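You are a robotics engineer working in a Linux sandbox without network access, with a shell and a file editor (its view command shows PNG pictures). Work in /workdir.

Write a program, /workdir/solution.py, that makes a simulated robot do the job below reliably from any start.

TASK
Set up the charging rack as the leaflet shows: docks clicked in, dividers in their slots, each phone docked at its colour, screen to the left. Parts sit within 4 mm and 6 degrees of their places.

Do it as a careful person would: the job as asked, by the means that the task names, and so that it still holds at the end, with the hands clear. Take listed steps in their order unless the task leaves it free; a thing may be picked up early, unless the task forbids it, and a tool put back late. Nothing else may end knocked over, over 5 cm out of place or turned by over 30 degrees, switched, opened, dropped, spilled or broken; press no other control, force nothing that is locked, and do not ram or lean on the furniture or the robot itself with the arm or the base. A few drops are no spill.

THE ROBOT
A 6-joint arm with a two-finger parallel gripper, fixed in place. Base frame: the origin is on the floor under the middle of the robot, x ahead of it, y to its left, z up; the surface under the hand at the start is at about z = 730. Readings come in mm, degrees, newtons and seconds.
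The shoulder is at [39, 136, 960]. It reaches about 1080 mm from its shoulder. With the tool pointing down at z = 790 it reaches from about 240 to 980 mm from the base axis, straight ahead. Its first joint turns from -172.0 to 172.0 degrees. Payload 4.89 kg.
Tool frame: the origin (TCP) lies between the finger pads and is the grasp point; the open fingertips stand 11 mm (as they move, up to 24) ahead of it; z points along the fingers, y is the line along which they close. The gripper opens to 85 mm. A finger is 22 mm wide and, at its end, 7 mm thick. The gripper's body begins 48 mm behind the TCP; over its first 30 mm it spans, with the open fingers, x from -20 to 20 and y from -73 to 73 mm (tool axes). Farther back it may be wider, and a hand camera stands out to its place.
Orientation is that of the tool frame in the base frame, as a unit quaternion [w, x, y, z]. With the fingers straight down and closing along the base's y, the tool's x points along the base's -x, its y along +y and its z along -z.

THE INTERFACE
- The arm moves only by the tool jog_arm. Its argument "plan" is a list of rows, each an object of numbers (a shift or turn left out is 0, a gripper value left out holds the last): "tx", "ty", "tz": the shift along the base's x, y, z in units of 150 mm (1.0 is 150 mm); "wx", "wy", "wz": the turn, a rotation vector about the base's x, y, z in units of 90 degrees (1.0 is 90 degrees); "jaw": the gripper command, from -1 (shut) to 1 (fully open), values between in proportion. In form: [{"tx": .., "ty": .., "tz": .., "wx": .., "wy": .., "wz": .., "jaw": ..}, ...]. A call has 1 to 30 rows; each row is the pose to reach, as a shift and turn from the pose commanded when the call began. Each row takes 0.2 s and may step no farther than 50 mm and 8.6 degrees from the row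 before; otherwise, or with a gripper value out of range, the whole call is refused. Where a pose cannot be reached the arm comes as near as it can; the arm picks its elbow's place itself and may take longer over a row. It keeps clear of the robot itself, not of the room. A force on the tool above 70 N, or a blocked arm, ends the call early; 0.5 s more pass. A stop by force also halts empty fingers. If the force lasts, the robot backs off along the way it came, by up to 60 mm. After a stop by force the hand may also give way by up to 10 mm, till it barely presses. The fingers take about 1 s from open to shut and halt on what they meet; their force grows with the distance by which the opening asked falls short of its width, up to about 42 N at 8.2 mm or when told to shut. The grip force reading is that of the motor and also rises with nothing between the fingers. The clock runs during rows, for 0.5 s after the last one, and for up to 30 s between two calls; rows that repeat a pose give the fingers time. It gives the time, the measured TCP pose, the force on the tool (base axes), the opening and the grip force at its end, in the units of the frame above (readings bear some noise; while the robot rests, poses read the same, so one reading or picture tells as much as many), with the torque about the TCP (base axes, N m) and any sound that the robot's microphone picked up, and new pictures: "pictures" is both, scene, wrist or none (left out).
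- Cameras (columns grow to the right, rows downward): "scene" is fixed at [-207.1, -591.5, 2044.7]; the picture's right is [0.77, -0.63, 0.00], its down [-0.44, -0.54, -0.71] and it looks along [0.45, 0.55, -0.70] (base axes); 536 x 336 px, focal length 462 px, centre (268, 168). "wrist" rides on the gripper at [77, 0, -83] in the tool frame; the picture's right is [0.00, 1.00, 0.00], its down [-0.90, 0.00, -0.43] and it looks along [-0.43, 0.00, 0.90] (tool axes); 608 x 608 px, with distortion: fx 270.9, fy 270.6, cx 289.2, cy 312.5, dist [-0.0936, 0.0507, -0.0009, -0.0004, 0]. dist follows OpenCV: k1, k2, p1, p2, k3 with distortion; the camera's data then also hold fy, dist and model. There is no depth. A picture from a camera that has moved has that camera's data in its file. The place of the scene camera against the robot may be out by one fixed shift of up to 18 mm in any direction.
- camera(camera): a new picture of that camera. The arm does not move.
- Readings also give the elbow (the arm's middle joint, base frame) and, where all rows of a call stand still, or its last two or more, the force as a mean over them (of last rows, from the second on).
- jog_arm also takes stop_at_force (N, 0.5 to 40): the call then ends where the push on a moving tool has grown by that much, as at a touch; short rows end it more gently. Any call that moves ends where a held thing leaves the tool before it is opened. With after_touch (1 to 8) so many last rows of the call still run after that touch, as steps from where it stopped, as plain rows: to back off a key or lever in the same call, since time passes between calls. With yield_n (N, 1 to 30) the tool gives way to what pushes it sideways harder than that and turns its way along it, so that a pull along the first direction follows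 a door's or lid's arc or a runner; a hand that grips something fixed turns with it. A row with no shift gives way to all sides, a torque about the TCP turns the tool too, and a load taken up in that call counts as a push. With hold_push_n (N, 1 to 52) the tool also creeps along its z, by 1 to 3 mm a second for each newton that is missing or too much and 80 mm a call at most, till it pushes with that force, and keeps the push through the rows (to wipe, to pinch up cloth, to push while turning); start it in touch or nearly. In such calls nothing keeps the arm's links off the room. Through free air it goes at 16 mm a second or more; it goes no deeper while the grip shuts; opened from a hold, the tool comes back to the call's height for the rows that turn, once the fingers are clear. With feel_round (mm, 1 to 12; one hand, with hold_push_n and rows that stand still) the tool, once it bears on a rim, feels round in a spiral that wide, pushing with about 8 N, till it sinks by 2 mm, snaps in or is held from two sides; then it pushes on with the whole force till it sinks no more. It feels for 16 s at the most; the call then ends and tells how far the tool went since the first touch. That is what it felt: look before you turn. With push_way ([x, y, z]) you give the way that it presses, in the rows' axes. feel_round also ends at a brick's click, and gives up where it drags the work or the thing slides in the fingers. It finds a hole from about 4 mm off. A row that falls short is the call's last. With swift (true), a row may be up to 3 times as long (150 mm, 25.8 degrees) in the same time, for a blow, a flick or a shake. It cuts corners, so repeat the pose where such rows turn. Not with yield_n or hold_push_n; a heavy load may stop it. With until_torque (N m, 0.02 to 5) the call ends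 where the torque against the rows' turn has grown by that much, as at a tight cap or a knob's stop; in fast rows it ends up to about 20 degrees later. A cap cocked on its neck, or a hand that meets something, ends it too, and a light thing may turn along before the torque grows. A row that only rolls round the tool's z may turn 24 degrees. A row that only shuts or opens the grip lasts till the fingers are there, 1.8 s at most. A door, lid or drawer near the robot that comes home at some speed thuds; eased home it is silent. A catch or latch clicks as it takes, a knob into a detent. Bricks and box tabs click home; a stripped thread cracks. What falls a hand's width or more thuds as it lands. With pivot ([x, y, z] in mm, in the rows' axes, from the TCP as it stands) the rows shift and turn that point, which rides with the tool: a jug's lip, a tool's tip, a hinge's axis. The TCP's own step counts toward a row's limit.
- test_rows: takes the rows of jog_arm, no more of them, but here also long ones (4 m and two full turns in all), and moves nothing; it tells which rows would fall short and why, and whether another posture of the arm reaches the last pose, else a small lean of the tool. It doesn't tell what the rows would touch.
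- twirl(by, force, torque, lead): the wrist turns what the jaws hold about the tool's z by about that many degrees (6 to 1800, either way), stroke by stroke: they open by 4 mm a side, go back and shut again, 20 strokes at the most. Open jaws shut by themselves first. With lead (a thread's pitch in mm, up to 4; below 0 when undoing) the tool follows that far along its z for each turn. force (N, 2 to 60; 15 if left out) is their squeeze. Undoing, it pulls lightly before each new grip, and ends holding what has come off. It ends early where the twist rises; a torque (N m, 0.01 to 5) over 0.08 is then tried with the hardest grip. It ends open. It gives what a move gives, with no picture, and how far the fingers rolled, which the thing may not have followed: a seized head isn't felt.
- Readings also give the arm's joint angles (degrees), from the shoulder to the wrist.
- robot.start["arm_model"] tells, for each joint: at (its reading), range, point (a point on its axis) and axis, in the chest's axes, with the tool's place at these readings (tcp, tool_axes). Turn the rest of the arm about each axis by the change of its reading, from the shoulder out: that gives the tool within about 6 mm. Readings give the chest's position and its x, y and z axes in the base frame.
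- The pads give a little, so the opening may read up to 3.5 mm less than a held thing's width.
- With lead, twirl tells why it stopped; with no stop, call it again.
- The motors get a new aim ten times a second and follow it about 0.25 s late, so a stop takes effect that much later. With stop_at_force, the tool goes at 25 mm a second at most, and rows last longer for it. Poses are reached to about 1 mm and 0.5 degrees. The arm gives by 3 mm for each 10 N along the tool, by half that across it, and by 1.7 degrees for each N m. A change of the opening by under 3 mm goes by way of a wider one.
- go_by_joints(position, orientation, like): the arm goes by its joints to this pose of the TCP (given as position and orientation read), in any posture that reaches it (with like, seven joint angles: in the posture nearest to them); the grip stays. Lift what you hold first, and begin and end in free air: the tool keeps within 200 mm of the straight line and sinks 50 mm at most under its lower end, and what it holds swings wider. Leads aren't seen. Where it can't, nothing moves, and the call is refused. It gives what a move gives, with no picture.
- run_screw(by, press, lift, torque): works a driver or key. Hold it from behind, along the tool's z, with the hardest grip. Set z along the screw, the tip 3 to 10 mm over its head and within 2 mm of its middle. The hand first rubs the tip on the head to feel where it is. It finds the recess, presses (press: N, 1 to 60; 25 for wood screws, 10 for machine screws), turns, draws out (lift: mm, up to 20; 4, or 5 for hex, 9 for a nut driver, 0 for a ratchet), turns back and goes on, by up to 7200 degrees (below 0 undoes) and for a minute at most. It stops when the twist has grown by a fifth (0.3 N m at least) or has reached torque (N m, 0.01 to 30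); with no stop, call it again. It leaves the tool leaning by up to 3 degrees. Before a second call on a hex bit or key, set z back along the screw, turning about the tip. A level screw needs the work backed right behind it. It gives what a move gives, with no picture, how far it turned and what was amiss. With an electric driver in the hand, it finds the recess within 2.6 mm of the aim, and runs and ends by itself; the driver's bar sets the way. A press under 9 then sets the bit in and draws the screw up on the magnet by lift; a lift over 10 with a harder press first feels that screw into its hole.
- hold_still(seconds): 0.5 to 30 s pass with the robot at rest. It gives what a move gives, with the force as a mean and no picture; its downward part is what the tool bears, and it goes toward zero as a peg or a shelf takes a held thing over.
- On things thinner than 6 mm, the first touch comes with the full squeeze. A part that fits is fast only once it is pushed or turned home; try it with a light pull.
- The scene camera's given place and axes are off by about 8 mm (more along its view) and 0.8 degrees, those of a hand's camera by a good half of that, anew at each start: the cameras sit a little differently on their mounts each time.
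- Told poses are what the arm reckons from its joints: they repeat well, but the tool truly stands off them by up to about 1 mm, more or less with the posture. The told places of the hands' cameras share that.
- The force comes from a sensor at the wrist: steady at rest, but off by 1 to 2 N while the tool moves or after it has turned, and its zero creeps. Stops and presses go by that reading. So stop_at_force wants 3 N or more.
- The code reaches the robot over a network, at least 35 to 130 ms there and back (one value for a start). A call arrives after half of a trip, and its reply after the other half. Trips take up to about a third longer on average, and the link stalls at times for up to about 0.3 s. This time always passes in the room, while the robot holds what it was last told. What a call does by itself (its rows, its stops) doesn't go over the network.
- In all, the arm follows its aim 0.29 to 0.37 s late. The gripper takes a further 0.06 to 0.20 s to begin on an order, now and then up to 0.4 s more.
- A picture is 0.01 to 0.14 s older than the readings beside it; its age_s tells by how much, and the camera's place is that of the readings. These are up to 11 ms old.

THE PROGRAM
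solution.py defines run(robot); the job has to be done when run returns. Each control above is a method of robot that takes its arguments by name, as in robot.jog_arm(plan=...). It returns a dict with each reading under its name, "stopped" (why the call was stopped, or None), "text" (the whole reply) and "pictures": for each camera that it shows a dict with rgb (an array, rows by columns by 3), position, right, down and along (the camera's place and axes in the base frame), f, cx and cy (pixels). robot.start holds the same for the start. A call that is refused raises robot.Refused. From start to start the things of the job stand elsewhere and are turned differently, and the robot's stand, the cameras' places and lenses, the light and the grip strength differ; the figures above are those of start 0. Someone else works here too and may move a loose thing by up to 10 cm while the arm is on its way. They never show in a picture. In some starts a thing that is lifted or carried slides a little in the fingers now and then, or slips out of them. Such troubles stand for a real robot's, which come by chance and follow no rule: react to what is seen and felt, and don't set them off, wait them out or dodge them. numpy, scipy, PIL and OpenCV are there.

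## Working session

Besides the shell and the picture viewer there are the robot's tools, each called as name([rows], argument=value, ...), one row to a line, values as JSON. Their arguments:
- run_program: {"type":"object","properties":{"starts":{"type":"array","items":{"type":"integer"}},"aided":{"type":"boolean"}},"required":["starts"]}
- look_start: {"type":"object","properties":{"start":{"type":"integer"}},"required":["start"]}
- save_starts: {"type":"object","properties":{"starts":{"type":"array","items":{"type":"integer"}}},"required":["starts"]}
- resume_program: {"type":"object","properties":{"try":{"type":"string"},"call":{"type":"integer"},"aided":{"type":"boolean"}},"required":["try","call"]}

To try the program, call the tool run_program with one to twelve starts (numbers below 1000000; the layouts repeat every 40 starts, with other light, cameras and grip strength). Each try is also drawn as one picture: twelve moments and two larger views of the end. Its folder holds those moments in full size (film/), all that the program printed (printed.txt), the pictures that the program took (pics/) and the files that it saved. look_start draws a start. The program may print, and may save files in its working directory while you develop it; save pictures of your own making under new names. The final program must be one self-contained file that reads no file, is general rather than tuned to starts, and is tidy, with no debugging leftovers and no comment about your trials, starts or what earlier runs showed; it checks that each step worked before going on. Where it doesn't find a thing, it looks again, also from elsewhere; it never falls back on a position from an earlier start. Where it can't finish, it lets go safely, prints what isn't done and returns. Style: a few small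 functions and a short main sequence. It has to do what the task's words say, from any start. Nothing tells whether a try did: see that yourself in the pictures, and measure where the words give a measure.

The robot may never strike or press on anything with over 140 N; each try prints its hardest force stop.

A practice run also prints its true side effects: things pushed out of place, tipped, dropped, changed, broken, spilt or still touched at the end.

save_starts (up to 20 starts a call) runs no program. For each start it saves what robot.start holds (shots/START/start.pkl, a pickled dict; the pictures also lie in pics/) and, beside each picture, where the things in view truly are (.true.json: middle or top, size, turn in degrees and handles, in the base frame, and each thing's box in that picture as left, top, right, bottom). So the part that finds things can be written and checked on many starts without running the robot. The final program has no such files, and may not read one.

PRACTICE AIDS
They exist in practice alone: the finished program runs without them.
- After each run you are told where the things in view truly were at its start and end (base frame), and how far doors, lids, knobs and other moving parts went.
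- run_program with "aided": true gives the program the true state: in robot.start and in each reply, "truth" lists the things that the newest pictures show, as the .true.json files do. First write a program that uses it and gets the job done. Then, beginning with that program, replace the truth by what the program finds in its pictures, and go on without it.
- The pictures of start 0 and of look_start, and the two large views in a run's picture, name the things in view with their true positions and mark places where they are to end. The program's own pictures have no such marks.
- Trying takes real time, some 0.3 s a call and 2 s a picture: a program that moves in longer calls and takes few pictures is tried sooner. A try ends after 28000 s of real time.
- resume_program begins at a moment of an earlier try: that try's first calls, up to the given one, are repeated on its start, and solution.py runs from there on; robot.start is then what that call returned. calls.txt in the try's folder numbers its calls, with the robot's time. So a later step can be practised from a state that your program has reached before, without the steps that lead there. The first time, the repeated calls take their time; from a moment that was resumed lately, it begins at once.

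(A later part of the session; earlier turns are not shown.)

```bash
cd /workdir && cat src/a_base.py src/b_arm.py src/c_things.py && cat dev.py build.py
```

```text
"""Sets up the charging rack: six docks, seven dividers, then six phones.

Lengths are in mm and angles in degrees. A pose is a 4 x 4 matrix. A box is a
4 x 4 matrix too: it maps the cube from -1 to 1 onto the box. Most of the
geometry works on stacks of them as well.
"""
import contextlib
import functools
import itertools
import re
from collections import Counter, namedtuple

import cv2
import numpy as np
from scipy import ndimage
from scipy.optimize import least_squares, linear_sum_assignment
from scipy.spatial.transform import Rotation

inv = np.linalg.inv
norm = np.linalg.norm
UP = np.array([0.0, 0.0, 1.0])
CORNERS = np.array(list(itertools.product((-1.0, 1.0), repeat=3)))


class Trouble(Exception):
    """A step did not work."""


# ---------------------------------------------------------------- geometry

def shift(x=0.0, y=0.0, z=0.0):
    offsets = np.stack(np.broadcast_arrays(x, y, z), -1)
    pose = np.tile(np.eye(4), (*offsets.shape[:-1], 1, 1))
    pose[..., :3, 3] = offsets
    return pose


def turn(x=0.0, y=0.0, z=0.0):
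    """The pose that turns by the rotation vector (x, y, z)."""
    pose = shift(x, y, z)
    turns = Rotation.from_rotvec(place(pose).reshape(-1, 3), degrees=True).as_matrix()
    pose[..., :3, :3], pose[..., :3, 3] = turns.reshape(pose[..., :3, :3].shape), 0
    return pose


def nudge(step):
    """The pose of a shift and a rotation vector, six numbers in all."""
    return shift(*step[:3]) @ turn(*step[3:])


def turn_of(pose):
    return Rotation.from_matrix(pose[:3, :3]).as_rotvec(degrees=True)


def step_of(pose):
    return np.r_[pose[:3, 3], turn_of(pose)]


def place(pose):
    return pose[..., :3, 3]


def placed_at(pose, point):
    moved = pose.copy()
    moved[:3, 3] = point
    return moved


def mapped(pose, points):
    return np.asarray(points) @ np.swapaxes(pose[..., :3, :3], -1, -2) + (
        place(pose)[..., None, :] if pose.ndim > 2 else place(pose))


def unit(vectors):
    return vectors / np.maximum(norm(vectors, axis=-1, keepdims=True), 1e-9)


def dot(a, b):
    return (a * b).sum(-1)


def heading(x, y):
    return np.degrees(np.arctan2(y, x))


def wrapped(angle):
    return (angle + 180) % 360 - 180


def box(size, centre=(0, 0, 0)):
    return shift(*centre) @ np.diag([*np.divide(size, 2), 1])


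def extent(boxes):
    """How far each box reaches from its middle along the base's axes."""
    return np.abs(boxes[..., :3, :3]).sum(-1)


def collides(movers, obstacles, margin):
    """For each set of boxes in `movers`: whether one of them is within `margin` of an obstacle."""
    margin = np.broadcast_to(margin, len(movers))
    apart = place(obstacles) - place(movers)[:, :, None]
    room = extent(movers)[:, :, None] + extent(obstacles) + margin[:, None, None, None]
    sets, i, j = np.nonzero((np.abs(apart) < room).all(-1))
    a, b = movers[sets, i, :3, :3], obstacles[j, :3, :3]
    of_a, of_b = unit(a.swapaxes(1, 2)), unit(b.swapaxes(1, 2))
    across = np.cross(of_a[:, :, None], of_b[:, None]).reshape(-1, 9, 3)
    axes = np.concatenate([of_a, of_b, unit(across + 1e-6)], axis=1)
    room = np.abs(axes @ a).sum(-1) + np.abs(axes @ b).sum(-1) + margin[sets, None]
    hit = (np.abs(dot(axes, apart[sets, i, j, None])) < room).all(-1)
    return np.bincount(sets[hit], minlength=len(movers)) > 0


def ray_hits(into, eye, rays):
    """How far along each ray from `eye` a box begins; `into` is the box's inverse."""
    start = mapped(into, eye[None])
    rays = rays @ np.swapaxes(into[..., :3, :3], -1, -2) + 1e-12
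    enter = ((-np.sign(rays) - start) / rays).max(-1)
    leave = ((np.sign(rays) - start) / rays).min(-1)
    return np.where((enter < leave) & (enter > 0), enter, np.inf)


# ---------------------------------------------------------------- the arm

DOWN = turn(y=180)
EYE = np.array([77.0, 0.0, -83.0])
FULL_GAP = 85.0
PAD_WIDTH, PAD_LENGTH = 22.0, 37.5


def tip_ahead(gap):
    """How far the fingertips stand ahead of the TCP at this opening."""
    return np.sqrt(57.5 ** 2 - (gap / 2 - 5.7) ** 2) - 33.0


def hand_boxes(gap):
    """The hand in the tool frame: the camera, the body and the links of both fingers."""
    g, tip, shut = gap / 2, tip_ahead(gap), 1 - gap / FULL_GAP
    crank = (62 - 7 * shut ** 2, -88 + 24 * shut)
    links = [((g + 3.5, tip), (g + 3.5, tip - 38), 7, PAD_WIDTH),
             ((g + 10, tip - 6), (g + 10, tip - 40), 7, 16),
             ((g + 7.5, tip - 39), (13, -80), 13, 39),
             ((g + 3, tip - 44), (g + 31, tip - 48), 11, 29),
             ((g + 24, tip - 42), (crank[0], crank[1] - 7), 15, 32)]
    boxes = [box((64, 28, 46), (68, 0, -105)), box((40, 70, 52), (0, 0, -78)),
             box((40, 124, 40), (0, 0, -84)), box((76, 76, 100), (0, 0, -152)),
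             box((26, 32, 42), (-42, 0, -103))]
    for (start, end, thick, wide), side in itertools.product(links, (1, -1)):
        (y0, z0), (y1, z1) = np.multiply([start, end], [side, 1])
        boxes.append(shift(0, (y0 + y1) / 2, (z0 + z1) / 2) @ turn(x=heading(y1 - y0, z1 - z0))
                     @ box((wide, np.hypot(y1 - y0, z1 - z0), thick)))
    return np.array(boxes)


def pointing(spin=0.0, outward=0.0, sideways=0.0):
    """The tool pointing down, leant and then spun about the vertical."""
    return turn(z=spin) @ turn(x=sideways, y=-outward) @ DOWN


def lean_of(tool):
    return np.degrees(np.arccos(np.clip(-tool[..., 2, 2], -1, 1)))


class Reach:
    """Where the wrist stands for a pose of the tool, and whether the arm gets there."""

    def __init__(self, start):
        model = start["arm_model"]
        points, axes = np.array(model["point"]), np.array(model["axis"])
        flat = points - np.outer(points @ axes[1], axes[1])
        self.shoulder = start["chest position"] + np.r_[points[0, :2], points[1, 2]]
        self.longest = norm(flat[3] - flat[1]) + norm(flat[4] - flat[3]) - 9
        self.aside = (points[6] - points[0]) @ axes[1]
        self.wrist = abs((points[6] - points[5]) @ axes[5])
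        self.hand = (model["tcp"] - points[5]) @ axes[6]
        self.roll_limit = model["range"][6][1] - 4

    def posture(self, tool):
        """The wrist's three joints, the arm's bearing and the last joint's angle."""
        last = place(tool) - self.hand * tool[..., :3, 2]
        x, y, _ = (last - self.shoulder).T
        bearing = heading(x, y) - np.degrees(np.arcsin(np.minimum(1, self.aside / np.hypot(x, y))))
        left = turn(z=bearing)[..., :3, 1]
        back = unit(np.cross(tool[..., :3, 2], left))
        middle = last - self.wrist * back
        roll = heading(-dot(tool[..., :3, 0], back), dot(tool[..., :3, 1], back))
        return np.stack([last, middle, middle - self.aside * left], -2), bearing, roll

    def allows(self, tool):
        joints, _, roll = self.posture(tool)
        stretch = norm(joints[..., 2, :] - self.shoulder, axis=-1)
        return (stretch > 300) & (stretch < self.longest + 1) & (np.abs(roll) < self.roll_limit)

    def pulled_in(self, tool):
        """The pose, moved level toward the robot as far as needed to be in reach."""
        for _ in range(3):
            inward = self.shoulder - self.posture(tool)[0][..., 2, :]
            excess = np.maximum(norm(inward, axis=-1) - self.longest, 0)
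            tool = shift(*excess * unit(inward * [1, 1, 0]).T) @ tool
        return tool

    def wrist_boxes(self, tools):
        joints = self.posture(tools)[0]
        return shift(*np.moveaxis(joints, -1, 0)) @ np.array([box([size] * 3) for size in (110, 116, 150)])

    def angles(self, tool):
        """The arguments of `pointing` for the pose, with the spin that the last joint allows."""
        _, bearing, roll = self.posture(tool)
        x, y, z, w = Rotation.from_matrix((tool @ DOWN)[:3, :3]).as_quat()
        spin = bearing - roll + wrapped(2 * heading(w, z) - bearing + roll)
        lean = turn_of(turn(z=-spin) @ tool @ DOWN)
        return np.array([spin, -lean[1], lean[0]])

    def line(self, start, end, step):
        """The poses after `start` on the straight way to `end`, about `step` apart."""
        a, b = self.angles(start), self.angles(end)
        way = place(end) - place(start)
        swing = abs(b[0] - a[0]) + norm(b[1:] - a[1:])
        count = int(max(norm(way), 4.6 * swing) / step) + 1
        shares = np.arange(1, count + 1)[:, None] / count
        poses = self.pulled_in(shift(*(place(start) + way * shares).T) @ pointing(*(a + (b - a) * shares).T))
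        poses[-1] = end
        return poses


class Arm:
    """Moves the tool and keeps the newest readings. `clicked` tells whether
    a dock was last heard to snap in rather than to pop out."""

    def __init__(self, robot):
        self.robot = robot
        self.reach = Reach(robot.start)
        self.mount = np.eye(4)
        self.clicked = True
        self.take(robot.start)

    def take(self, reply):
        self.gap = reply["finger_gap"]
        self.stopped = reply["stopped"] or ""
        for sound in re.findall("snap|pop", str(reply.get("heard"))):
            self.clicked = sound == "snap"
        self.tool = shift(*reply["position"])
        self.tool[:3, :3] = Rotation.from_quat(np.roll(reply["orientation"], -1)).as_matrix()

    def go(self, *stops, gap=None, step=36, **options):
        """Goes straight from stop to stop, pausing at each, and tells whether it got to the last."""
        poses = [self.tool]
        for stop in stops:
            poses += [*self.reach.line(poses[-1], stop, step), stop, stop]
        for first in range(0, len(poses) - 1, 30):
            base, *ahead = poses[first:first + 31]
            rows = [np.r_[(place(pose) - place(base)) / 150, turn_of(pose @ inv(base)) / 90] for pose in ahead]
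            plan = [dict(zip(("tx", "ty", "tz", "wx", "wy", "wz"), row.tolist()), **jaw(gap)) for row in rows]
            self.take(self.robot.jog_arm(plan=plan, **options))
            if self.stopped:
                return False
        return True

    def creep(self, *stops, force, step=5):
        """Goes slowly and tells whether it got to the last stop without meeting this force."""
        return self.go(*stops, step=step, stop_at_force=force)

    def grip(self, gap):
        self.take(self.robot.jog_arm(plan=[jaw(gap)]))

    def view(self):
        picture = self.robot.camera(camera="wrist")["pictures"]["wrist"]
        return View(picture, self.mount, self.tool, self.gap)


def jaw(gap):
    """The entry of a row that asks for this opening; None keeps the last one."""
    return {} if gap is None else {"jaw": float(np.clip(2 * gap / FULL_GAP - 1, -1, 1))}


# ---------------------------------------------------------------- the things

TABLE = 730.0
COLOURS = ("red", "blue", "green", "yellow", "white", "purple")
HALF_TURNS = [turn(x=180), turn(y=180), turn(z=180)]


class Shape:
    """Painted boxes, the main one first. `marks` are flat and lie on the main one.
    Turned by one of `twins` the shape is the same, by one of `flips` it looks much the same."""

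    def __init__(self, name, solids, marks=(), twins=(), flips=(), rounded=0.0, grain=6.0):
        self.name, self.rounded = name, rounded
        self.twins, self.flips = [np.eye(4), *twins], [np.eye(4), *flips]
        self.paints = np.array([PAINTS.index(paint) for _, paint in [*solids, *marks]])
        self.boxes = np.array([piece for piece, _ in [*solids, *marks]])
        self.solids = self.boxes[:len(solids)]
        self.size = 2 * np.diag(self.boxes[0])[:3]
        self.corners = mapped(self.solids, CORNERS).reshape(-1, 3)
        self.spots = self.spread_spots(grain)
        self.edges = self.spread_edges(grain * 0.6)

    def spread_spots(self, grain):
        """Points all over the surface: place, outward area and paint."""
        rows = []
        for solid, paint in zip(self.solids, self.paints):
            size = 2 * np.diag(solid)[:3]
            for axis, side in itertools.product(range(3), (-1, 1)):
                ticks = [[side] if k == axis else middles(size[k], grain) for k in range(3)]
                points = mapped(solid, list(itertools.product(*ticks)))
                area = np.eye(3)[axis] * side * size.prod() / size[axis] / len(points)
                rows += [[*point, *area, paint] for point in points]
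        rows = np.array(rows)
        for mark, paint in list(zip(self.boxes, self.paints))[len(self.solids):]:
            rows[np.abs(mapped(inv(mark), rows[:, :3])).max(1) < 1, 6] = paint
        return rows[:, :3], rows[:, 3:6], rows[:, 6].astype(int)

    def spread_edges(self, grain):
        """Points along the edges: place, the normals of the two faces, and the box's number."""
        rows = []
        for index, piece in enumerate(self.boxes):
            radius = self.rounded if index == 0 else 0.0
            half = np.diag(piece)[:3] - radius
            for axis, s, t in itertools.product(range(3), (-1, 1), (-1, 1)):
                way, a, b = np.roll(np.eye(3), -axis, axis=0) * [[1], [s], [t]]
                reach = half[axis] - 1.5 - 1.5 * radius
                rows += [[*(place(piece) + half * (a + b) + way * reach * tick), *a, *b, index]
                         for tick in middles(2 * reach, grain) if PAINTS[self.paints[index]] != "glass"]
        rows = np.array(rows)
        return rows[:, :3], rows[:, 3:6], rows[:, 6:9], rows[:, 9].astype(int)


def middles(length, grain):
    """The middles of the pieces, about `grain` long, of a length; scaled to -1..1."""
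    count = int(np.ceil(max(length, 0) / grain))
    return (2 * np.arange(count) + 1) / max(count, 1) - 1


def row(count, pitch):
    """Places along y, from left to right."""
    return pitch * ((count - 1) / 2 - np.arange(count))


def phone_shape(colour):
    screen, lenses = box((52, 0.1, 112), (0, 4.5, 0)), box((11, 0.1, 22), (17.5, -4.5, 45))
    return Shape(f"{colour} phone", [(box((58, 9, 122)), colour)], [(screen, "glass"), (lenses, "shade")],
                 flips=HALF_TURNS, rounded=1.8, grain=8)


class Holder(Shape):
    """A wooden block with a row of places, one for each of these parts."""

    def __init__(self, name, width, length, parts, pitch, height):
        super().__init__(name, [(box((width, length, 18), (0, 0, -9)), "wood")], grain=10)
        self.parts = parts
        self.places = shift(0, row(len(parts), pitch), height)


DOCK = Shape("dock", [(box((66, 18, 25)), "white"), (box((12, 4, 9), (0, 0, -17)), "white")],
             [(box((58.5, 9.6, 0.1), (0, 0, 12.5)), "shade")],
             twins=[turn(z=180)], flips=[turn(x=90), turn(x=180), turn(x=-90)], grain=4)
DIVIDER = Shape("divider", [(box((70, 4, 62)), "black")], twins=HALF_TURNS, flips=[turn(y=90)],
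                rounded=0.8, grain=7)
PHONES = [phone_shape(colour) for colour in COLOURS]
RACK = Shape("rack", [(box((100, 330, 21), (-6, 0, -10.5)), "grey")],
             [(box((70.3, 4.3, 0.1), (0, y, 0)), "black") for y in row(7, 50)]
             + [(box((12.1, 4.6, 0.1), (0, y, 0)), "black") for y in row(6, 50)]
             + [(box((13, 30, 0.1), (-45.45, y, 0)), colour) for y, colour in zip(row(6, 50), COLOURS)],
             grain=12)
LEAFLET = Shape("leaflet", [(box((2, 420, 297), (1, 0, 148.5)), "white")], grain=20)
LEAFLET_FOOT = Shape("leaflet", [(box((2, 420, 100), (1, 0, 50)), "white")], grain=15)
HOLDERS = [Holder("phone holder", 73, 240, PHONES, 42, 48), Holder("divider holder", 84, 222, [DIVIDER] * 7, 32, 18),
           Holder("dock holder", 60, 282, [DOCK] * 6, 50, 12.5)]


class Thing:
    """A shape at a pose in the base frame; `base` is the holder or rack that it stands in."""

    def __init__(self, shape, pose, base=None):
        self.shape, self.pose, self.base = shape, pose, base

    @property
    def solids(self):
        return self.pose @ self.shape.solids


def solids_of(things):
    return np.concatenate([np.empty((0, 4, 4))] + [thing.solids for thing in things])


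class Seat:
    """A place in the rack; its part goes `entry` deep into it."""

    def __init__(self, shape, y, height, entry):
        self.shape, self.spot, self.entry = shape, shift(0, y, height), entry
        self.part = None


def stages_of(phones):
    """The seats, step by step as the leaflet has them, for phones in this order from the left."""
    return [[Seat(DOCK, y, 12.5, 9) for y in row(6, 50)],
            [Seat(DIVIDER, y, 19, 12) for y in row(7, 50)],
            [Seat(phone, y, 69, 17) for phone, y in zip(phones, row(6, 50))]]


# ---------------------------------------------------------------- development wrapper
import pickle as _pickle, time as _time, traceback as _tb, sys as _sys, os as _os
_run = run
class _Recorder:
    def __init__(s, robot, replay=None):
        s.r=robot; s.Refused=robot.Refused; s.replay=replay or []; s.n=0
        s.f=open('log.pkl','wb')
        s.start=s.replay[0][2] if s.replay else robot.start
        _pickle.dump(('start',{},s.start),s.f)
    def __getattr__(s,name):
        def call(**kw):
            s.n+=1
            rep=s.replay[s.n][2] if s.n<len(s.replay) else getattr(s.r,name)(**kw)
            if s.n<len(s.replay) and s.replay[s.n][0]!=name: raise RuntimeError('replay out of step at %d'%s.n)
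            _pickle.dump((name,kw,rep),s.f); s.f.flush()
            _REC['last']=rep if 'time' in rep else _REC.get('last'); _REC['n']=s.n
            return rep
        return call
_REC={}
def _load(path):
    out=[]
    with open(path,'rb') as f:
        while True:
            try: out.append(_pickle.load(f))
            except EOFError: return out
_DF=[]
_SF=[]
def dbg(*a,job=None):
    if job is not None:
        if not _SF: _SF.append(open('state.pkl','wb'))
        A=[RACK,DOCK,DIVIDER,LEAFLET,*PHONES,HOLDERS[0],HOLDERS[2],HOLDERS[1]]; T=job.things
        _pickle.dump((_REC.get('n'),a[0],job.arm.mount,[(A.index(t.shape),t.pose,T.index(t.base) if t.base in T else None) for t in T],T.index(job.held) if job.held in T else None,job.grasp and tuple(job.grasp)),_SF[0]); _SF[0].flush()
    if not _DF: _DF.append(open(_os.environ.get('DBG','debug.txt'),'w'))
    np.set_printoptions(precision=2,suppress=True,linewidth=200)
    print(f"[{_REC.get('n')} t={(_REC.get('last') or {}).get('time')} cpu={_time.process_time():.0f}]",*[round(float(x),2) if isinstance(x,(float,np.floating)) else x for x in a],file=_DF[0],flush=True)
ROUNDS=6
_DROPS=None
if _DROPS:
    ROUNDS=8
    _carry=Job.carry; _DS={}
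    def _dropping(self,end):
        if 'rng' not in _DS:
            _DS['rng']=rng=np.random.default_rng(int(abs(self.rack.pose[:3,3].sum()*1000)))
            _DS['plan']={k:set(rng.choice(6,n,replace=False).tolist()) for k,n in zip(('dock','divider','phone'),_DROPS)}
        kind=self.held.shape.name.split()[-1]; k=sum(bool(s.part) for s in self.seats if s.shape.name.endswith(kind))
        if k in _DS['plan'][kind]:
            _DS['plan'][kind].remove(k)
            load = inv(self.arm.tool) @ shift(z=[[0], [-SLIDE / 2], [-SLIDE]]) @ self.held.solids
            stops=self.space(self.held).route(self.arm.tool, end, np.concatenate([hand_boxes(self.arm.gap), *load]), 9)
            poses=[self.arm.tool]; marks=[]
            for s in stops: poses+=list(self.arm.reach.line(poses[-1],s,10)); marks.append(len(poses)-1)
            j=int(np.clip(_DS['rng'].uniform(-0.15,1.05),0,1)*(len(poses)-1))
            self.arm.go(*[poses[m] for m in marks if m<j],poses[j])
            self.arm.grip(self.grasp.width+5); self.arm.grip(self.grasp.width-10)
            dbg('EMULATED DROP',kind,j/len(poses),place(self.arm.tool))
            self.check_hold()
        _carry(self,end)
    Job.carry=_dropping
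_RESUME=None
def run(robot):
    replay=_load(_RESUME[0])[:_RESUME[1]+1] if _RESUME else None
    _run(_Recorder(robot,replay))
import sys,glob,re
# usage: build.py [final | dev | exp FILE] [resume_log n]
mode=sys.argv[1] if len(sys.argv)>1 else 'dev'
files=sorted(glob.glob('/workdir/src/*.py'))
rest=sys.argv[2:]
if mode=='exp': files=[f for f in files if not f.endswith('z_job.py') or 'withjob' in open(rest[0]).read()]+[rest[0]]; rest=rest[1:]
t=''.join(open(f).read() for f in files)
if mode=='final':
    t=re.sub(r'(?m)^\s*dbg\(.*\)\n','',t) if False else ''.join(l for l in t.splitlines(True) if not l.lstrip().startswith('dbg('))
else:
    d=open('/workdir/dev.py').read()
    if rest: d=d.replace('_RESUME=None',f'_RESUME=({rest[0]!r},{int(rest[1])})')
    import os
    if os.environ.get('DROPS'): d=d.replace('_DROPS=None','_DROPS='+os.environ['DROPS'])
    t+=d
open('/workdir/solution.py','w').write(t); print(len(t.splitlines()),'lines')
```

```bash
cd /workdir && cat src/bb_view.py src/e_plan.py
```

```text
# ---------------------------------------------------------------- pictures

# Paints as seen beside the table: logs of red / green, blue / green and brightness,
# each against the table's, and their spreads.
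LOOKS = {
    "table": ((0.0, 0.0, -0.05), (0.022, 0.022, 0.3)),
    "wood": ((0.38, -0.25, -0.65), (0.04, 0.055, 0.4)),
    "grey": ((0.1, 0.125, -0.05), (0.02, 0.022, 0.25)),
    "white": ((0.155, 0.055, 0.15), (0.028, 0.028, 0.35)),
    "shade": ((0.15, 0.045, -0.7), (0.035, 0.035, 0.3)),
    "black": ((0.13, 0.08, -1.2), (0.06, 0.06, 0.45)),
    "glass": ((0.15, 0.05, -1.6), (0.15, 0.15, 0.4)),
    "red": ((1.15, 0.01, -0.3), (0.17, 0.05, 0.25)),
    "blue": ((-0.28, 0.6, -0.3), (0.11, 0.09, 0.3)),
    "green": ((-0.53, -0.41, -0.3), (0.1, 0.07, 0.25)),
    "yellow": ((0.32, -1.05, 0.0), (0.04, 0.25, 0.25)),
    "purple": ((0.48, 0.68, -0.2), (0.08, 0.12, 0.25)),
}
PAINTS = list(LOOKS)


def tones(image):
    """Each pixel's two log colour ratios and log brightness, against the table's."""
    red, green, blue = np.moveaxis(cv2.GaussianBlur(image, (0, 0), 0.7) + 8, -1, 0)
    tone = np.log(np.stack([red / green, blue / green, red + green + blue], -1))
    greenish = (np.abs(tone[..., :2].sum(-1) + 0.3) < 0.15) & (tone[..., :2].max(-1) < 0.03) & (green > 60)
    return tone - np.median(tone[greenish], axis=0)


def likeness(tone):
    """For each paint, how well each pixel matches it, as a log likelihood."""
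    fits = [-3.5 * np.log1p((((tone - np.float32(mean)) / np.float32(spread)) ** 2).sum(-1) / 4)
            - np.float32(np.log(np.prod(spread))) for mean, spread in LOOKS.values()]
    return np.logaddexp(fits, np.float32(-1.0))


class View:
    """A picture from the hand's camera; `mount` corrects the camera's told pose."""

    def __init__(self, picture, mount, tool, gap):
        axes = np.transpose([picture["right"], picture["down"], picture["along"]])
        self.told = shift(*picture["position"])
        self.told[:3, :3] = Rotation.from_matrix(axes).as_matrix()
        self.pose = self.told @ mount
        self.focal = np.array([picture["f"], picture["fy"]])
        self.centre = np.array([picture["cx"], picture["cy"]])
        self.dist = np.array(picture["dist"])
        self.image = picture["rgb"].astype(np.float32)
        self.like = likeness(tones(self.image))
        self.tool = tool
        self.hand = tool @ hand_boxes(gap)[1:]

    @property
    def eye(self):
        return place(self.pose)

    def pixels(self, points):
        """Column and row of each point; far outside for a point behind the camera."""
        x, y, z = np.moveaxis((points - self.eye) @ self.pose[:3, :3], -1, 0)
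        z = np.maximum(z, 1.0)
        x, y = x / z, y / z
        k1, k2, p1, p2, _ = self.dist
        r = x * x + y * y
        gain = 1 + k1 * r + k2 * r * r + 2 * (p1 * y + p2 * x)
        return np.stack([x * gain + p2 * r, y * gain + p1 * r], -1) * self.focal + self.centre

    def inside(self, pixels, border=0):
        return ((pixels >= border) & (pixels <= np.subtract(self.image.shape[1::-1], border + 1))).all(-1)

    def sees(self, points, boxes):
        """Which points are in the picture and hidden neither by the boxes nor by the hand."""
        rays = points - self.eye
        first = ray_hits(inv(np.concatenate([boxes, self.hand])), self.eye, unit(rays)).min(0)
        return self.inside(self.pixels(points), 6) & (first > norm(rays, axis=1) - 1.0)

    def rays(self, step):
        """The direction of every `step`-th pixel."""
        grid = np.dstack(np.mgrid[:self.image.shape[0]:step, :self.image.shape[1]:step][::-1])
        flat = cv2.undistortPoints(((grid - self.centre) / self.focal).reshape(-1, 1, 2), np.eye(3), self.dist)
        return unit(np.insert(flat.reshape(grid.shape), 2, 1, axis=-1)) @ self.pose[:3, :3].T

    def expected(self, things):
        """Range and paint that the things, the hand and the table would give each pixel."""
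        rays = self.rays(2)
        depth = np.full(rays.shape[:2], np.inf)
        paint = np.zeros(depth.shape, int)
        pieces = [(piece @ box((2.2, 2.2, 2.2)), 0) for piece in self.hand]
        pieces += [piece for thing in things for piece in zip(thing.pose @ thing.shape.boxes, thing.shape.paints)]
        for piece, colour in pieces:
            corners = np.clip(self.pixels(mapped(piece, CORNERS)) / 2, -99, 9999).astype(int)
            (left, top), (right, bottom) = np.maximum([corners.min(0) - 8, corners.max(0) + 8], 0)
            window = np.s_[top:bottom, left:right]
            hits = ray_hits(inv(piece), self.eye, rays[window])
            paint[window][hits < depth[window]] = colour
            depth[window] = np.minimum(depth[window], hits)
        return [cv2.resize(layer.astype(np.float32), self.image.shape[1::-1], interpolation=cv2.INTER_NEAREST)
                for layer in (depth, paint)]


# ---------------------------------------------------------------- planning

LIFT = 42.0        # parts are lifted, and brought over their goal, this high
STAND_OFF = 55.0   # the open hand comes in, and leaves, this far along its fingers
SLIDE = 18.0       # room left below a carried part in case it slides in the fingers
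LOOK_HEIGHT = TABLE + 190
MAX_LEAN = 62.0
# The hand keeps to the rack's part of the table: boxes, in the rack's frame, that it stays out of.
BOUNDS = np.array([box((2000, 200, 2000), (0, 640, 0)), box((2000, 400, 130), (0, -620, 0)),
                   box((2000, 400, 700), (0, -830, 0))])
# Places in front of the rack, in its frame, where a part may be laid down, and the ways in which it may lie.
PARKING = [(-180, 0), (-180, 170), (-180, -170), (-135, 80), (-135, -80), (-225, 280)]
FLAT = (turn(z=np.arange(0, 360, 45))[:, None] @ turn(x=90) @ turn(z=[0, 180])).reshape(-1, 4, 4)

Grasp = namedtuple("Grasp", "hold width opening goal cost")


@functools.cache
def holds_of(shape):
    """Ways to hold a part: the tool's pose in its frame, the width held, the opening, and a cost."""
    top = shape.size[2] / 2
    aims = sorted({0, top - 10, 10 - top, *(side * max(top - 25, 0) for side in (1, -1))})
    tilt, side, aim, beyond = np.reshape(np.meshgrid(range(0, 360, 5), (0, 180), aims, range(-10, 19)), (4, -1))
    low, high = shape.corners[:, 2].min(), shape.corners[:, 2].max()
    across = [(np.eye(4), 0, shape.size[1], 0), (np.eye(4), 90, shape.size[0], 15),
              (shift(z=(low + high) / 2) @ turn(y=90), 90, high - low, 40)]
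    ways = []
    for frame, spin, width, cost in (way for way in across if way[2] < FULL_GAP):
        tip = tip_ahead(width)
        holds = frame @ shift(z=aim) @ turn(z=spin + side) @ turn(y=tilt) @ DOWN @ shift(z=beyond - tip)
        pad = [(x * PAD_WIDTH / 2, 0, tip + (z - 1) * PAD_LENGTH / 2)
               for x in middles(PAD_WIDTH, 2) for z in middles(PAD_LENGTH, 2)]
        overlap = (np.abs(mapped(holds, pad)) < shape.size / 2).all(-1).mean(-1)
        usable = (overlap > 0) & ~collides(holds[:, None] @ hand_boxes(width + 8), shape.solids, 3)
        costs = cost + 25 / np.sqrt(np.minimum(overlap[usable], 0.75))
        for room, extra in ((16, 0), (8, 20)):
            sizes = np.broadcast_arrays(width, min(width + room, FULL_GAP), costs + extra)
            ways.append((holds[usable], *sizes))
    return [np.concatenate(column) for column in zip(*ways)]


@functools.cache
def closing_hand(width, opening):
    """The room that the hand takes as it closes on a part."""
    return np.concatenate([hand_boxes(opening), hand_boxes(width)[5:]])


def looking(target, distance, *angles):
    """The pose of the tool that shows `target` well clear of the fingers."""
    tool = pointing(*angles)
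    point = np.asarray(target) - tool[:3, :3] @ (EYE + distance * turn(y=-5)[:3, 2])
    return placed_at(tool, np.maximum(point, [-np.inf, -np.inf, LOOK_HEIGHT]))


class Space:
    """Finds grasps and routes among the things."""

    def __init__(self, reach, rack, things):
        self.reach, self.rack, self.front = reach, rack, mapped(rack.pose, (-300, 0, 100))
        self.obstacles = np.concatenate([solids_of(things), rack.pose @ BOUNDS])

    def free(self, tools, body, margin):
        """For each pose of the tool: whether it is in reach, with the wrist and
        `body`, boxes in the tool's frame, clear of everything."""
        movers = np.concatenate([tools[:, None] @ body, self.reach.wrist_boxes(tools)], axis=1)
        lowest = (place(movers) - extent(movers))[..., 2].min(1)
        return self.reach.allows(tools) & (lowest > TABLE) & ~collides(movers, self.obstacles, margin)

    def grasp(self, part, goals, margin):
        """The best grasp that takes the part to one of the goals, or None."""
        holds, widths, openings, costs = holds_of(part.shape)
        picks, puts = part.pose @ holds, np.array(goals)[:, None] @ holds
        for tools in (picks, puts):
            lean, camera = lean_of(tools), place(tools) + tools[..., :3, :3] @ EYE
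            away = norm((camera - self.front)[..., :2], axis=-1)
            costs = costs + np.where(lean < MAX_LEAN, 0.4 * lean + lean ** 2 / 70 + 0.15 * away, np.inf)
        ranked = np.argsort(costs, axis=None)[:np.isfinite(costs).sum()]
        for batch in np.array_split(ranked, len(ranked) // 200 + 1):
            goal, k = np.unravel_index(batch, costs.shape)
            for end, (back, up) in itertools.product(range(2), ((0, 0), (STAND_OFF, 0), (25, 0), (0, LIFT), (0, 20))):
                if len(k):
                    tools = shift(z=up) @ (picks[k], puts[goal, k])[end] @ shift(z=-back)
                    hands = np.array([closing_hand(*sizes) for sizes in zip(widths[k], openings[k])])
                    free = self.free(tools, hands, margin)
                    goal, k = goal[free], k[free]
            if len(k):
                return Grasp(holds[k[0]], widths[k[0]], openings[k[0]], goals[goal[0]], costs[goal[0], k[0]])
        return None

    def pressing(self, part, near):
        """The pose, turned as little from `near` as may be, in which the shut fingertips touch the part's top."""
        top = place(part.pose) + UP * part.shape.size[2] / 2
        spin = 90 * round(self.reach.angles(near)[0] / 90)
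        for lean, more in itertools.product((0, 10, 20), (0, 90, -90, 180)):
            tool = shift(*top) @ turn(y=-lean) @ pointing(spin + more) @ shift(z=-tip_ahead(0))
            pads = tool @ hand_boxes(0)[5:7]
            tool = shift(z=top[2] - (place(pads) - extent(pads))[:, 2].min()) @ tool
            if self.free(shift(z=[1, 20]) @ tool, hand_boxes(0), 0).all():
                return tool
        raise Trouble(f"the fingertips do not get to the {part.shape.name}")

    def parking(self, shape, turns):
        """Place by place: those poses of the shape, turned in these ways, in which it has room on the table."""
        for x, y in PARKING:
            spots = above_table(shape, shift(*mapped(self.rack.pose, (x, y, 0))[:2]) @ turns)
            yield spots[~collides(spots[:, None] @ shape.solids, self.obstacles, 30)]

    def clearing(self, part):
        """Poses of the part on the table where it has room, turned as it is."""
        return np.concatenate(list(self.parking(part.shape, placed_at(part.pose, 0)[None])))

    def parking_grasp(self, part, goals, margin):
        """The grasp that lays the part down where it can best be gripped anew for one of the goals,
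        or at least gets it into the open. None if the part cannot be gripped."""
        if not self.grasp(part, [part.pose], margin):
            return None
        for spots in self.parking(part.shape, FLAT):
            onward = [self.grasp(Thing(part.shape, spot), goals, margin) for spot in spots]
            pairs = [(self.grasp(part, [spot], margin), second) for spot, second in zip(spots, onward) if second]
            pairs = [(first.cost + second.cost, first) for first, second in pairs if first]
            if pairs:
                return min(pairs, key=lambda pair: pair[0])[1]
        return next(filter(None, (self.grasp(part, [spot], margin) for spot in self.clearing(part))), None)

    def detours(self, tool):
        """Poses above and beside the tool's, through which a route may lead."""
        spin = heading(*tool[:2, 1])
        offsets = [(0, 0)] + [far * turn(z=spin + side)[:2, 0] for far in (110, 200) for side in range(0, 360, 90)]
        return self.reach.pulled_in(np.array([shift(*offset, up) @ tool
                                              for offset in offsets for up in (0, 40, 90, 150, 220)]))

    def route(self, start, end, body, margin):
        """The stops of a short and low way, rather in front of the things than behind them,
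        on which `body` keeps `margin` clear; near both ends it may pass closer."""
        def clear(a, b):
            tools = self.reach.line(a, b, 7)
            near = np.min([norm((tools - pose)[:, :3] * [70, 70, 70, 1], axis=(1, 2)) for pose in (start, end)], 0)
            return self.free(tools, body, np.minimum(0.3 * near - 1, margin)).all()

        outs = [stop for stop in self.detours(start) if clear(start, stop)] or self.detours(start)[2:5]
        ins = [stop for stop in self.detours(end) if clear(stop, end)]
        ways = np.reshape([(start, a, b, end) for a in outs for b in ins], (-1, 4, 4, 4))
        x, _, z = np.moveaxis(mapped(inv(self.rack.pose), place(ways)), -1, 0)
        costs = norm(np.diff(place(ways), axis=1), axis=2).sum(1) + (z + 0.4 * np.abs(x + 130)).sum(1)
        for way in ways[np.argsort(costs)]:
            if clear(way[1], way[2]):
                return [stop for stop, last in zip(way[1:], way) if not np.allclose(stop, last, atol=0.01)] or [end]
        raise Trouble("there is no clear way for the hand")
```

```bash
cd /workdir && cat src/d_see.py; python build.py dev
```

```text
# ---------------------------------------------------------------- finding things

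class Evidence:
    """What the views show beyond the things that are known."""

    def __init__(self, views, known):
        self.layers = []
        for view in views:
            depth, paint = view.expected(known)
            before = np.take_along_axis(view.like, paint.astype(int)[None], 0)
            gain = np.tanh((view.like - before) / 3)
            gain[PAINTS.index("glass")] *= 0.3
            self.layers.append((view, depth, gain))

    def gains(self, points, paints):
        """For each view: which points it shows, and how much better the paints suit them."""
        for view, depth, gain in self.layers:
            pixels = view.pixels(points)
            seen = view.inside(pixels)
            u, v = np.moveaxis(np.where(seen[..., None], pixels + 0.5, 0).astype(int), -1, 0)
            seen &= norm(points - view.eye, axis=-1) < depth[v, u] + 2
            yield view, seen, gain[paints, v, u]

    def weigh(self, shape, poses):
        """For each pose of the shape: the pixels that speak for it less those against it,
        and the pixels that have a say."""
        spots, areas, paints = shape.spots
        points, areas = mapped(poses, spots), areas @ np.swapaxes(poses[:, :3, :3], 1, 2)
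        net, voting = 0.0, 0.0
        for view, seen, gain in self.gains(points, paints):
            back = view.eye - points
            size = seen * np.maximum((areas * back).sum(-1), 0) / norm(back, axis=-1) ** 3 * view.focal.prod()
            net, voting = net + (size * gain).sum(-1), voting + (size * (0.8 * np.abs(gain) + 0.2)).sum(-1)
        return net, voting

    def seeds(self, shape, heights, around, radius, count):
        """Separate points near `around` where the views agree on the shape's paint."""
        span = np.arange(-radius, radius + 1, 5.0)
        grid = np.stack(np.meshgrid(span + around[0], span + around[1], heights, indexing="ij"), -1)
        votes = [(seen * gain, seen) for _, seen, gain in self.gains(grid, shape.paints[0])]
        score = sum(vote for vote, _ in votes) / (sum(seen for _, seen in votes) + 0.5)
        score = ndimage.gaussian_filter(score, (shape.size.max() / 60,) * 2 + (0,))
        peaks = (score == ndimage.maximum_filter(score, (9, 9, 99))) & (score > 0.1)
        return grid[peaks][np.argsort(-score[peaks])[:count]]

    def climb(self, shape, poses, spread, keep=1, rounds=14, brood=20):
        """The best thing that small random steps from the `keep` best of `poses` lead to."""
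        chance = np.random.default_rng(0)
        poses = np.array(poses)
        poses = poses[np.argsort(-self.weigh(shape, poses)[0])[:keep]]
        for scale in np.geomspace(1, 0.1, rounds):
            steps = chance.normal(size=(brood, len(poses), 6)) * spread * scale
            steps *= chance.random(steps.shape) < 0.6
            steps[0] = 0
            trials = stepped(poses, steps)
            if spread[2]:
                trials = above_table(shape, trials)
            score = self.weigh(shape, trials.reshape(-1, 4, 4))[0].reshape(brood, -1)
            poses = trials[score.argmax(0), np.arange(len(poses))]
        return Thing(shape, poses[score.max(0).argmax()])

    def worth(self, thing):
        return self.weigh(thing.shape, thing.pose[None])[0][0]

    def supports(self, shape, poses):
        """For each pose: from 1, where all pixels speak for the shape, to -1, where all speak against it."""
        net, voting = self.weigh(shape, poses)
        return net / (voting + 50)

    def support(self, thing):
        return self.supports(thing.shape, thing.pose[None])[0]


def stepped(poses, steps):
    """The poses, turned about their own places and shifted; both in the base's axes."""
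    moved = turn(*np.moveaxis(steps[..., 3:], -1, 0)) @ poses
    moved[..., :3, 3] = place(poses) + steps[..., :3]
    return moved


def above_table(shape, poses):
    """The poses, raised where the shape would sink into the table."""
    poses[..., 2, 3] += np.maximum(TABLE - mapped(poses, shape.corners)[..., 2].min(-1), 0)
    return poses


def outline(view, thing, others):
    """The visible points of the thing's outline, their outward directions and their paints."""
    points, a, b, index = thing.shape.edges
    radius, paints = thing.shape.rounded * (index == 0), thing.shape.paints[index]
    points, a, b = mapped(thing.pose, points), a @ thing.pose[:3, :3].T, b @ thing.pose[:3, :3].T
    back = view.eye - points
    outward = unit(np.cross(np.cross(a, b), back))
    outward *= np.sign((outward * (a + b)).sum(1))[:, None]
    keep = (a * back).sum(1) * (b * back).sum(1) < 0
    points, outward = (points + radius[:, None] * outward)[keep], outward[keep]
    own = thing.solids[int(thing.shape.rounded > 0):]
    seen = view.sees(points, np.concatenate([others, own])) & view.sees(points + 1.5 * outward, others)
    return points[seen], outward[seen], np.cross(a, b)[keep][seen], paints[keep][seen]


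def match_edges(view, thing, others, span):
    """Finds the thing's outline in the picture, up to `span` mm from where it is expected.
    Gives the points in the thing's frame, their pixels and the edges' normals there."""
    points, outward, along, paints = outline(view, thing, others)
    at = view.pixels(points)
    tangent = unit(view.pixels(points + along) - at)
    normal = view.pixels(points + outward) - at
    normal -= tangent * (normal * tangent).sum(1)[:, None]
    reach = np.clip(span * norm(normal, axis=1), 1.5, 14)[:, None]
    normal = unit(normal)
    ticks = np.arange(-17, 17.1, 0.5)
    lines = (at[:, None] + ticks[:, None] * normal[:, None])[None] + np.multiply.outer([-1, 0, 1], tangent)[:, :, None]
    v, u = lines[..., 1], lines[..., 0]
    colour = np.stack([ndimage.map_coordinates(view.image[..., k], [v, u], order=1).mean(0) for k in range(3)], -1)
    own = ndimage.map_coordinates(view.like, [np.broadcast_to(paints[:, None], u[1].shape), v[1], u[1]], order=1)
    slope = norm(ndimage.gaussian_filter1d(colour, 1.5, axis=1, order=1), axis=2)
    leaves = np.clip((np.roll(own, 4, axis=1) - np.roll(own, -4, axis=1)) / 3, 0.02, 1)
    peak = (slope >= np.roll(slope, 1, axis=1)) & (slope > np.roll(slope, -1, axis=1)) & (np.abs(ticks) <= reach)
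    score = peak * np.sqrt(slope) * leaves * np.exp(-(ticks / reach) ** 2)
    best, rows = score.argmax(1), np.arange(len(points))
    low, top, high = (slope[rows, best + k] for k in (-1, 0, 1))
    offset = ticks[best] + 0.25 * (low - high) / np.minimum(low - 2 * top + high, -1e-6)
    found = (score[rows, best] > 0.2) & (top > 2.5)
    return mapped(inv(thing.pose), points[found]), (at + offset[:, None] * normal)[found], normal[found], len(points)


def misfits(view, pose, match):
    points, pixels, normals, _ = match
    return ((view.pixels(mapped(pose, points)) - pixels) * normals).sum(1)


def softened(errors, scale):
    """Errors whose squares add up to a cost that outliers hardly raise."""
    return np.sign(errors) * np.sqrt(np.log1p((errors / scale) ** 2))


def fit(things, views, known, slack, spans=(4, 2.5, 1.5), frame=None):
    """Moves the things, as one body, onto their edges in the views. `slack` tells how far
    they are likely to be off along and about the axes of `frame`, by default the first's own.
    Gives the share of the outline that matches in the end."""
    frame = things[0].pose if frame is None else frame
    starts, step = [thing.pose for thing in things], np.zeros(6)

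    def poses(step):
        return [frame @ nudge(step * slack) @ inv(frame) @ start for start in starts]

    def errors(step):
        moved = poses(step)
        return np.concatenate([misfits(view, moved[k], match) for view, k, match in matches])

    for span in spans:
        matches = [(view, k, match_edges(view, thing, solids_of(set(known) - {thing}), span))
                   for view in views for k, thing in enumerate(things)]
        trust = np.sqrt(40 / (40 + len(errors(step))))
        step = least_squares(lambda step: np.r_[trust * softened(errors(step), 0.25 * span + 0.3), step], step).x
        for thing, pose in zip(things, poses(step)):
            thing.pose = pose
    return (np.abs(errors(step)) < 1).sum() / (sum(match[3] for _, _, match in matches) + 3)


def calibrate(rack, views, known):
    """Fits the rack's pose together with the camera's seat on the hand, and gives the latter."""
    start, step = rack.pose, np.zeros(12)

    def errors(step):
        rack.pose = start @ nudge(step[:6] * [9, 9, 9, 0.2, 0.2, 3])
        for view in views:
            view.pose = view.told @ nudge(step[6:] * [5, 5, 5, 0.5, 0.5, 0.5])
        return np.concatenate([misfits(view, rack.pose, match) for view, match in zip(views, matches)])

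    for spans in ((6, 3, 2), None, None):
        matches = []
        for view in views:
            seen = Thing(RACK, rack.pose)
            if spans:
                seen = Evidence([view], []).climb(RACK, [rack.pose], (8, 8, 0, 0, 0, 1))
                fit([seen], [view], known, [5, 5, 5, 0.5, 0.5, 1], spans)
            matches.append(match_edges(view, seen, solids_of(set(known) - {rack}), 1.5))
        step = least_squares(lambda step: np.r_[softened(errors(step), 3 if spans else 0.7), step], step).x
        left = errors(step)
    dbg('calibrated', step[6:] * [5, 5, 5, 0.5, 0.5, 0.5], step_of(rack.pose), np.median(np.abs(left)), len(left))
    return inv(views[0].told) @ views[0].pose


def standing(evidence, shape, height, spins, around):
    """Likely things of this shape that stand flat, with their origin at `height`."""
    offsets = list(itertools.product((-20, 20), range(-90, 91, 30), [0]))
    return [evidence.climb(shape, [shift(*seed) @ turn(z=spin) @ shift(*offset)
                                   for spin in spins for offset in offsets], (12, 12, 0, 0, 0, 6), keep=2)
            for seed in evidence.seeds(shape, [height], around, 450, 8)]


def find_rack(view):
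    """The rack, or None."""
    evidence = Evidence([view], [])
    found = standing(evidence, RACK, TABLE + 21, range(-30, 31, 15), place(view.tool) + [100, 0, 0])
    rack = max(found, key=evidence.support, default=None)
    if rack is None or evidence.support(rack) < 0.45:
        return None
    dbg('rack', evidence.support(rack))
    return rack if fit([rack], [view], [], [8, 8, 8, 0.5, 0.5, 3], (8, 5, 3, 2)) > 0.3 else None


def read_labels(views, rack):
    """The phones' shapes in the order of the rack's colour labels, from the left."""
    labels = mapped(rack.pose, place(RACK.boxes[-6:]))
    paints = np.array([[phone.paints[0]] for phone in PHONES])
    match = sum(seen * gain for _, seen, gain in Evidence(views, []).gains(labels, paints))
    return [PHONES[k] for k in linear_sum_assignment(match.T, maximize=True)[1]]


def stock(evidence, shape, poses):
    """For each pose of a holder: how well the views support the better half of its parts, and their shapes."""
    spots = (poses[:, None] @ shape.places).reshape(-1, 4, 4)
    supports = {part: evidence.supports(part, spots).reshape(len(poses), -1) for part in set(shape.parts)}
    for table in np.stack([supports[part] for part in shape.parts], -1):
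        places, parts = linear_sum_assignment(table, maximize=True)
        yield np.sort(table[places, parts])[len(places) // 2:].mean(), [shape.parts[k] for k in parts]


def find_holder(views, known, shape, around):
    """The holder of this shape followed by the parts that stand in it, or None."""
    evidence = Evidence(views, known)
    found = [holder.pose for holder in standing(evidence, shape, TABLE + 18, range(0, 180, 15), around)]
    if not found:
        return None
    poses = (np.array(found)[:, None, None] @ shift(y=np.arange(-24, 25, 4)) @ turn(z=[[0], [180]])).reshape(-1, 4, 4)
    merits, shapes = zip(*stock(evidence, shape, poses))
    merits = np.c_[merits, evidence.supports(shape, poses)]
    best = merits.sum(1).argmax()
    dbg('holder', merits[best].round(2).tolist())
    if merits[best].min() < 0.3:
        return None
    holder = Thing(shape, poses[best])
    parts = [Thing(part, holder.pose @ spot, holder) for part, spot in zip(shapes[best], shape.places)]
    dbg('stock', *[PAINTS[part.shape.paints[0]][0] + '%.1f' % evidence.support(part) for part in parts])
    group = [holder, *(part for part in parts if evidence.support(part) > 0.6 * merits[best, 0])]
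    fit(group, views, [*known, *group], [4, 4, 0.3, 0.1, 0.1, 2], (6, 4, 2.5, 1.5))
    return group


def face(views, known, group):
    """Turns the phone holder and its phones, which all face one way, to where the views show the screens."""
    lead = 0.0
    for phone in group[1:]:
        lead += Evidence(views, set(known) - {phone}).weigh(phone.shape, phone.pose @ turn(z=[0, 180]))[0] @ [1, -1]
    dbg('stock facing', lead)
    for thing in group:
        thing.pose = thing.pose @ turn(z=180 * (lead < 0))


def follow_holder(views, known, group):
    """Moves a holder and the parts in it to where the views show them."""
    evidence, holder = Evidence(views, set(known) - set(group)), group[0]
    span = range(-120, 121, 20)
    poses = [shift(x, y) @ holder.pose @ turn(z=spin) for x in span for y in span for spin in (-30, -15, 0, 15, 30)]
    starts = [thing.pose for thing in group]
    options = []
    for pose in (holder.pose, evidence.climb(holder.shape, poses, (12, 12, 0, 0, 0, 6), keep=3).pose):
        for thing, start in zip(group, starts):
            thing.pose = pose @ inv(starts[0]) @ start
        fit([holder], views, known, [4, 6, 0.1, 0.05, 0.05, 2], (10, 6, 3, 2))
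        options.append(holder.pose @ inv(starts[0]))
    move = max([np.eye(4), *options], key=lambda move: sum(
        evidence.worth(Thing(thing.shape, move @ start)) for thing, start in zip(group, starts)))
    for thing, start in zip(group, starts):
        thing.pose = move @ start
    dbg('followed', step_of(inv(starts[0]) @ holder.pose))


def levelled(shape, pose):
    """The pose, tipped so that one of its axes is upright, and on the table if it is nearly there."""
    axis = np.abs(pose[2, :3]).argmax()
    tip = Rotation.align_vectors([UP], [pose[:3, axis] * np.sign(pose[2, axis])])[0]
    pose = placed_at(turn(*tip.as_rotvec(degrees=True)) @ pose, place(pose))
    height = mapped(pose, shape.corners)[:, 2].min() - TABLE
    return shift(z=-height) @ pose if height < 7 else pose


def fit_loose(part, views, known, tilt):
    """Fits a part that lies about; `tilt` tells how far it may be turned unless it lies level."""
    level = np.abs(part.pose[2, :3]).max() > 0.9999
    slack = [3, 3, 0.3, 0.03, 0.03, 4] if level else [2, 2, 2, tilt, tilt, tilt]
    return fit([part], views, known, slack, frame=shift(*place(part.pose)))


def find_loose(views, known, shape, around, radius, hints):
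    """The likeliest part of this shape: one of `hints` or one that lies about. None if there is none."""
    evidence = Evidence(views, known)
    chance = np.random.default_rng(1)
    found = []
    for seed in evidence.seeds(shape, TABLE + np.array([5, 15, 30, 50]), around, radius, 3):
        steps = np.c_[chance.normal(size=(1200, 3)) * shape.size.max() / [7, 7, 14],
                      Rotation.random(1200, rng=chance).as_rotvec(degrees=True)]
        found.append(evidence.climb(shape, above_table(shape, stepped(shift(*seed), steps)), (5, 5, 3, 12, 12, 12), 10))
    best = max([*hints, *found], key=lambda part: evidence.worth(part) * (1.2 if part in hints else 1))
    dbg('loose', evidence.support(best), evidence.worth(best), np.array([evidence.support(f) for f in found]), np.array([evidence.worth(f) for f in found]))
    if evidence.support(best) < 0.4:
        return None
    if best in hints:
        return best
    merits = {}
    for flip in shape.flips:
        free = evidence.climb(shape, above_table(shape, np.array([best.pose @ flip] * 3)), (3, 3, 2, 8, 8, 8), 3)
        for rival, bonus in ((Thing(shape, levelled(shape, free.pose)), 1.15), (free, 1.0)):
            merits[rival] = bonus * fit_loose(rival, views, known, 6) * evidence.worth(rival)
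    dbg('rivals', np.array(list(merits.values())).round())
    return max(merits, key=merits.get)


def find_leaflets(views, known, around):
    """The leaflets, which lean back on their stands."""
    span = range(-720, 721, 40)
    poses = [shift(around[0] + x, around[1] + y, TABLE) @ turn(y=28) for x in span for y in span if abs(x) < 450]
    leaflets = []
    for _ in range(3):
        evidence = Evidence(views, known + leaflets)
        foot = evidence.climb(LEAFLET_FOOT, poses, (20, 20, 0, 0, 0, 3), keep=4)
        if evidence.support(foot) > 0.4:
            leaflets.append(Thing(LEAFLET, foot.pose))
            fit(leaflets[-1:], views, known, [8, 8, 0.1, 0.02, 0.1, 1], (12, 8, 5, 3), shift(*place(foot.pose)))
    return leaflets


def support_of(views, thing, known):
    return Evidence(views, set(known) - {thing}).support(thing)
1388 lines
```

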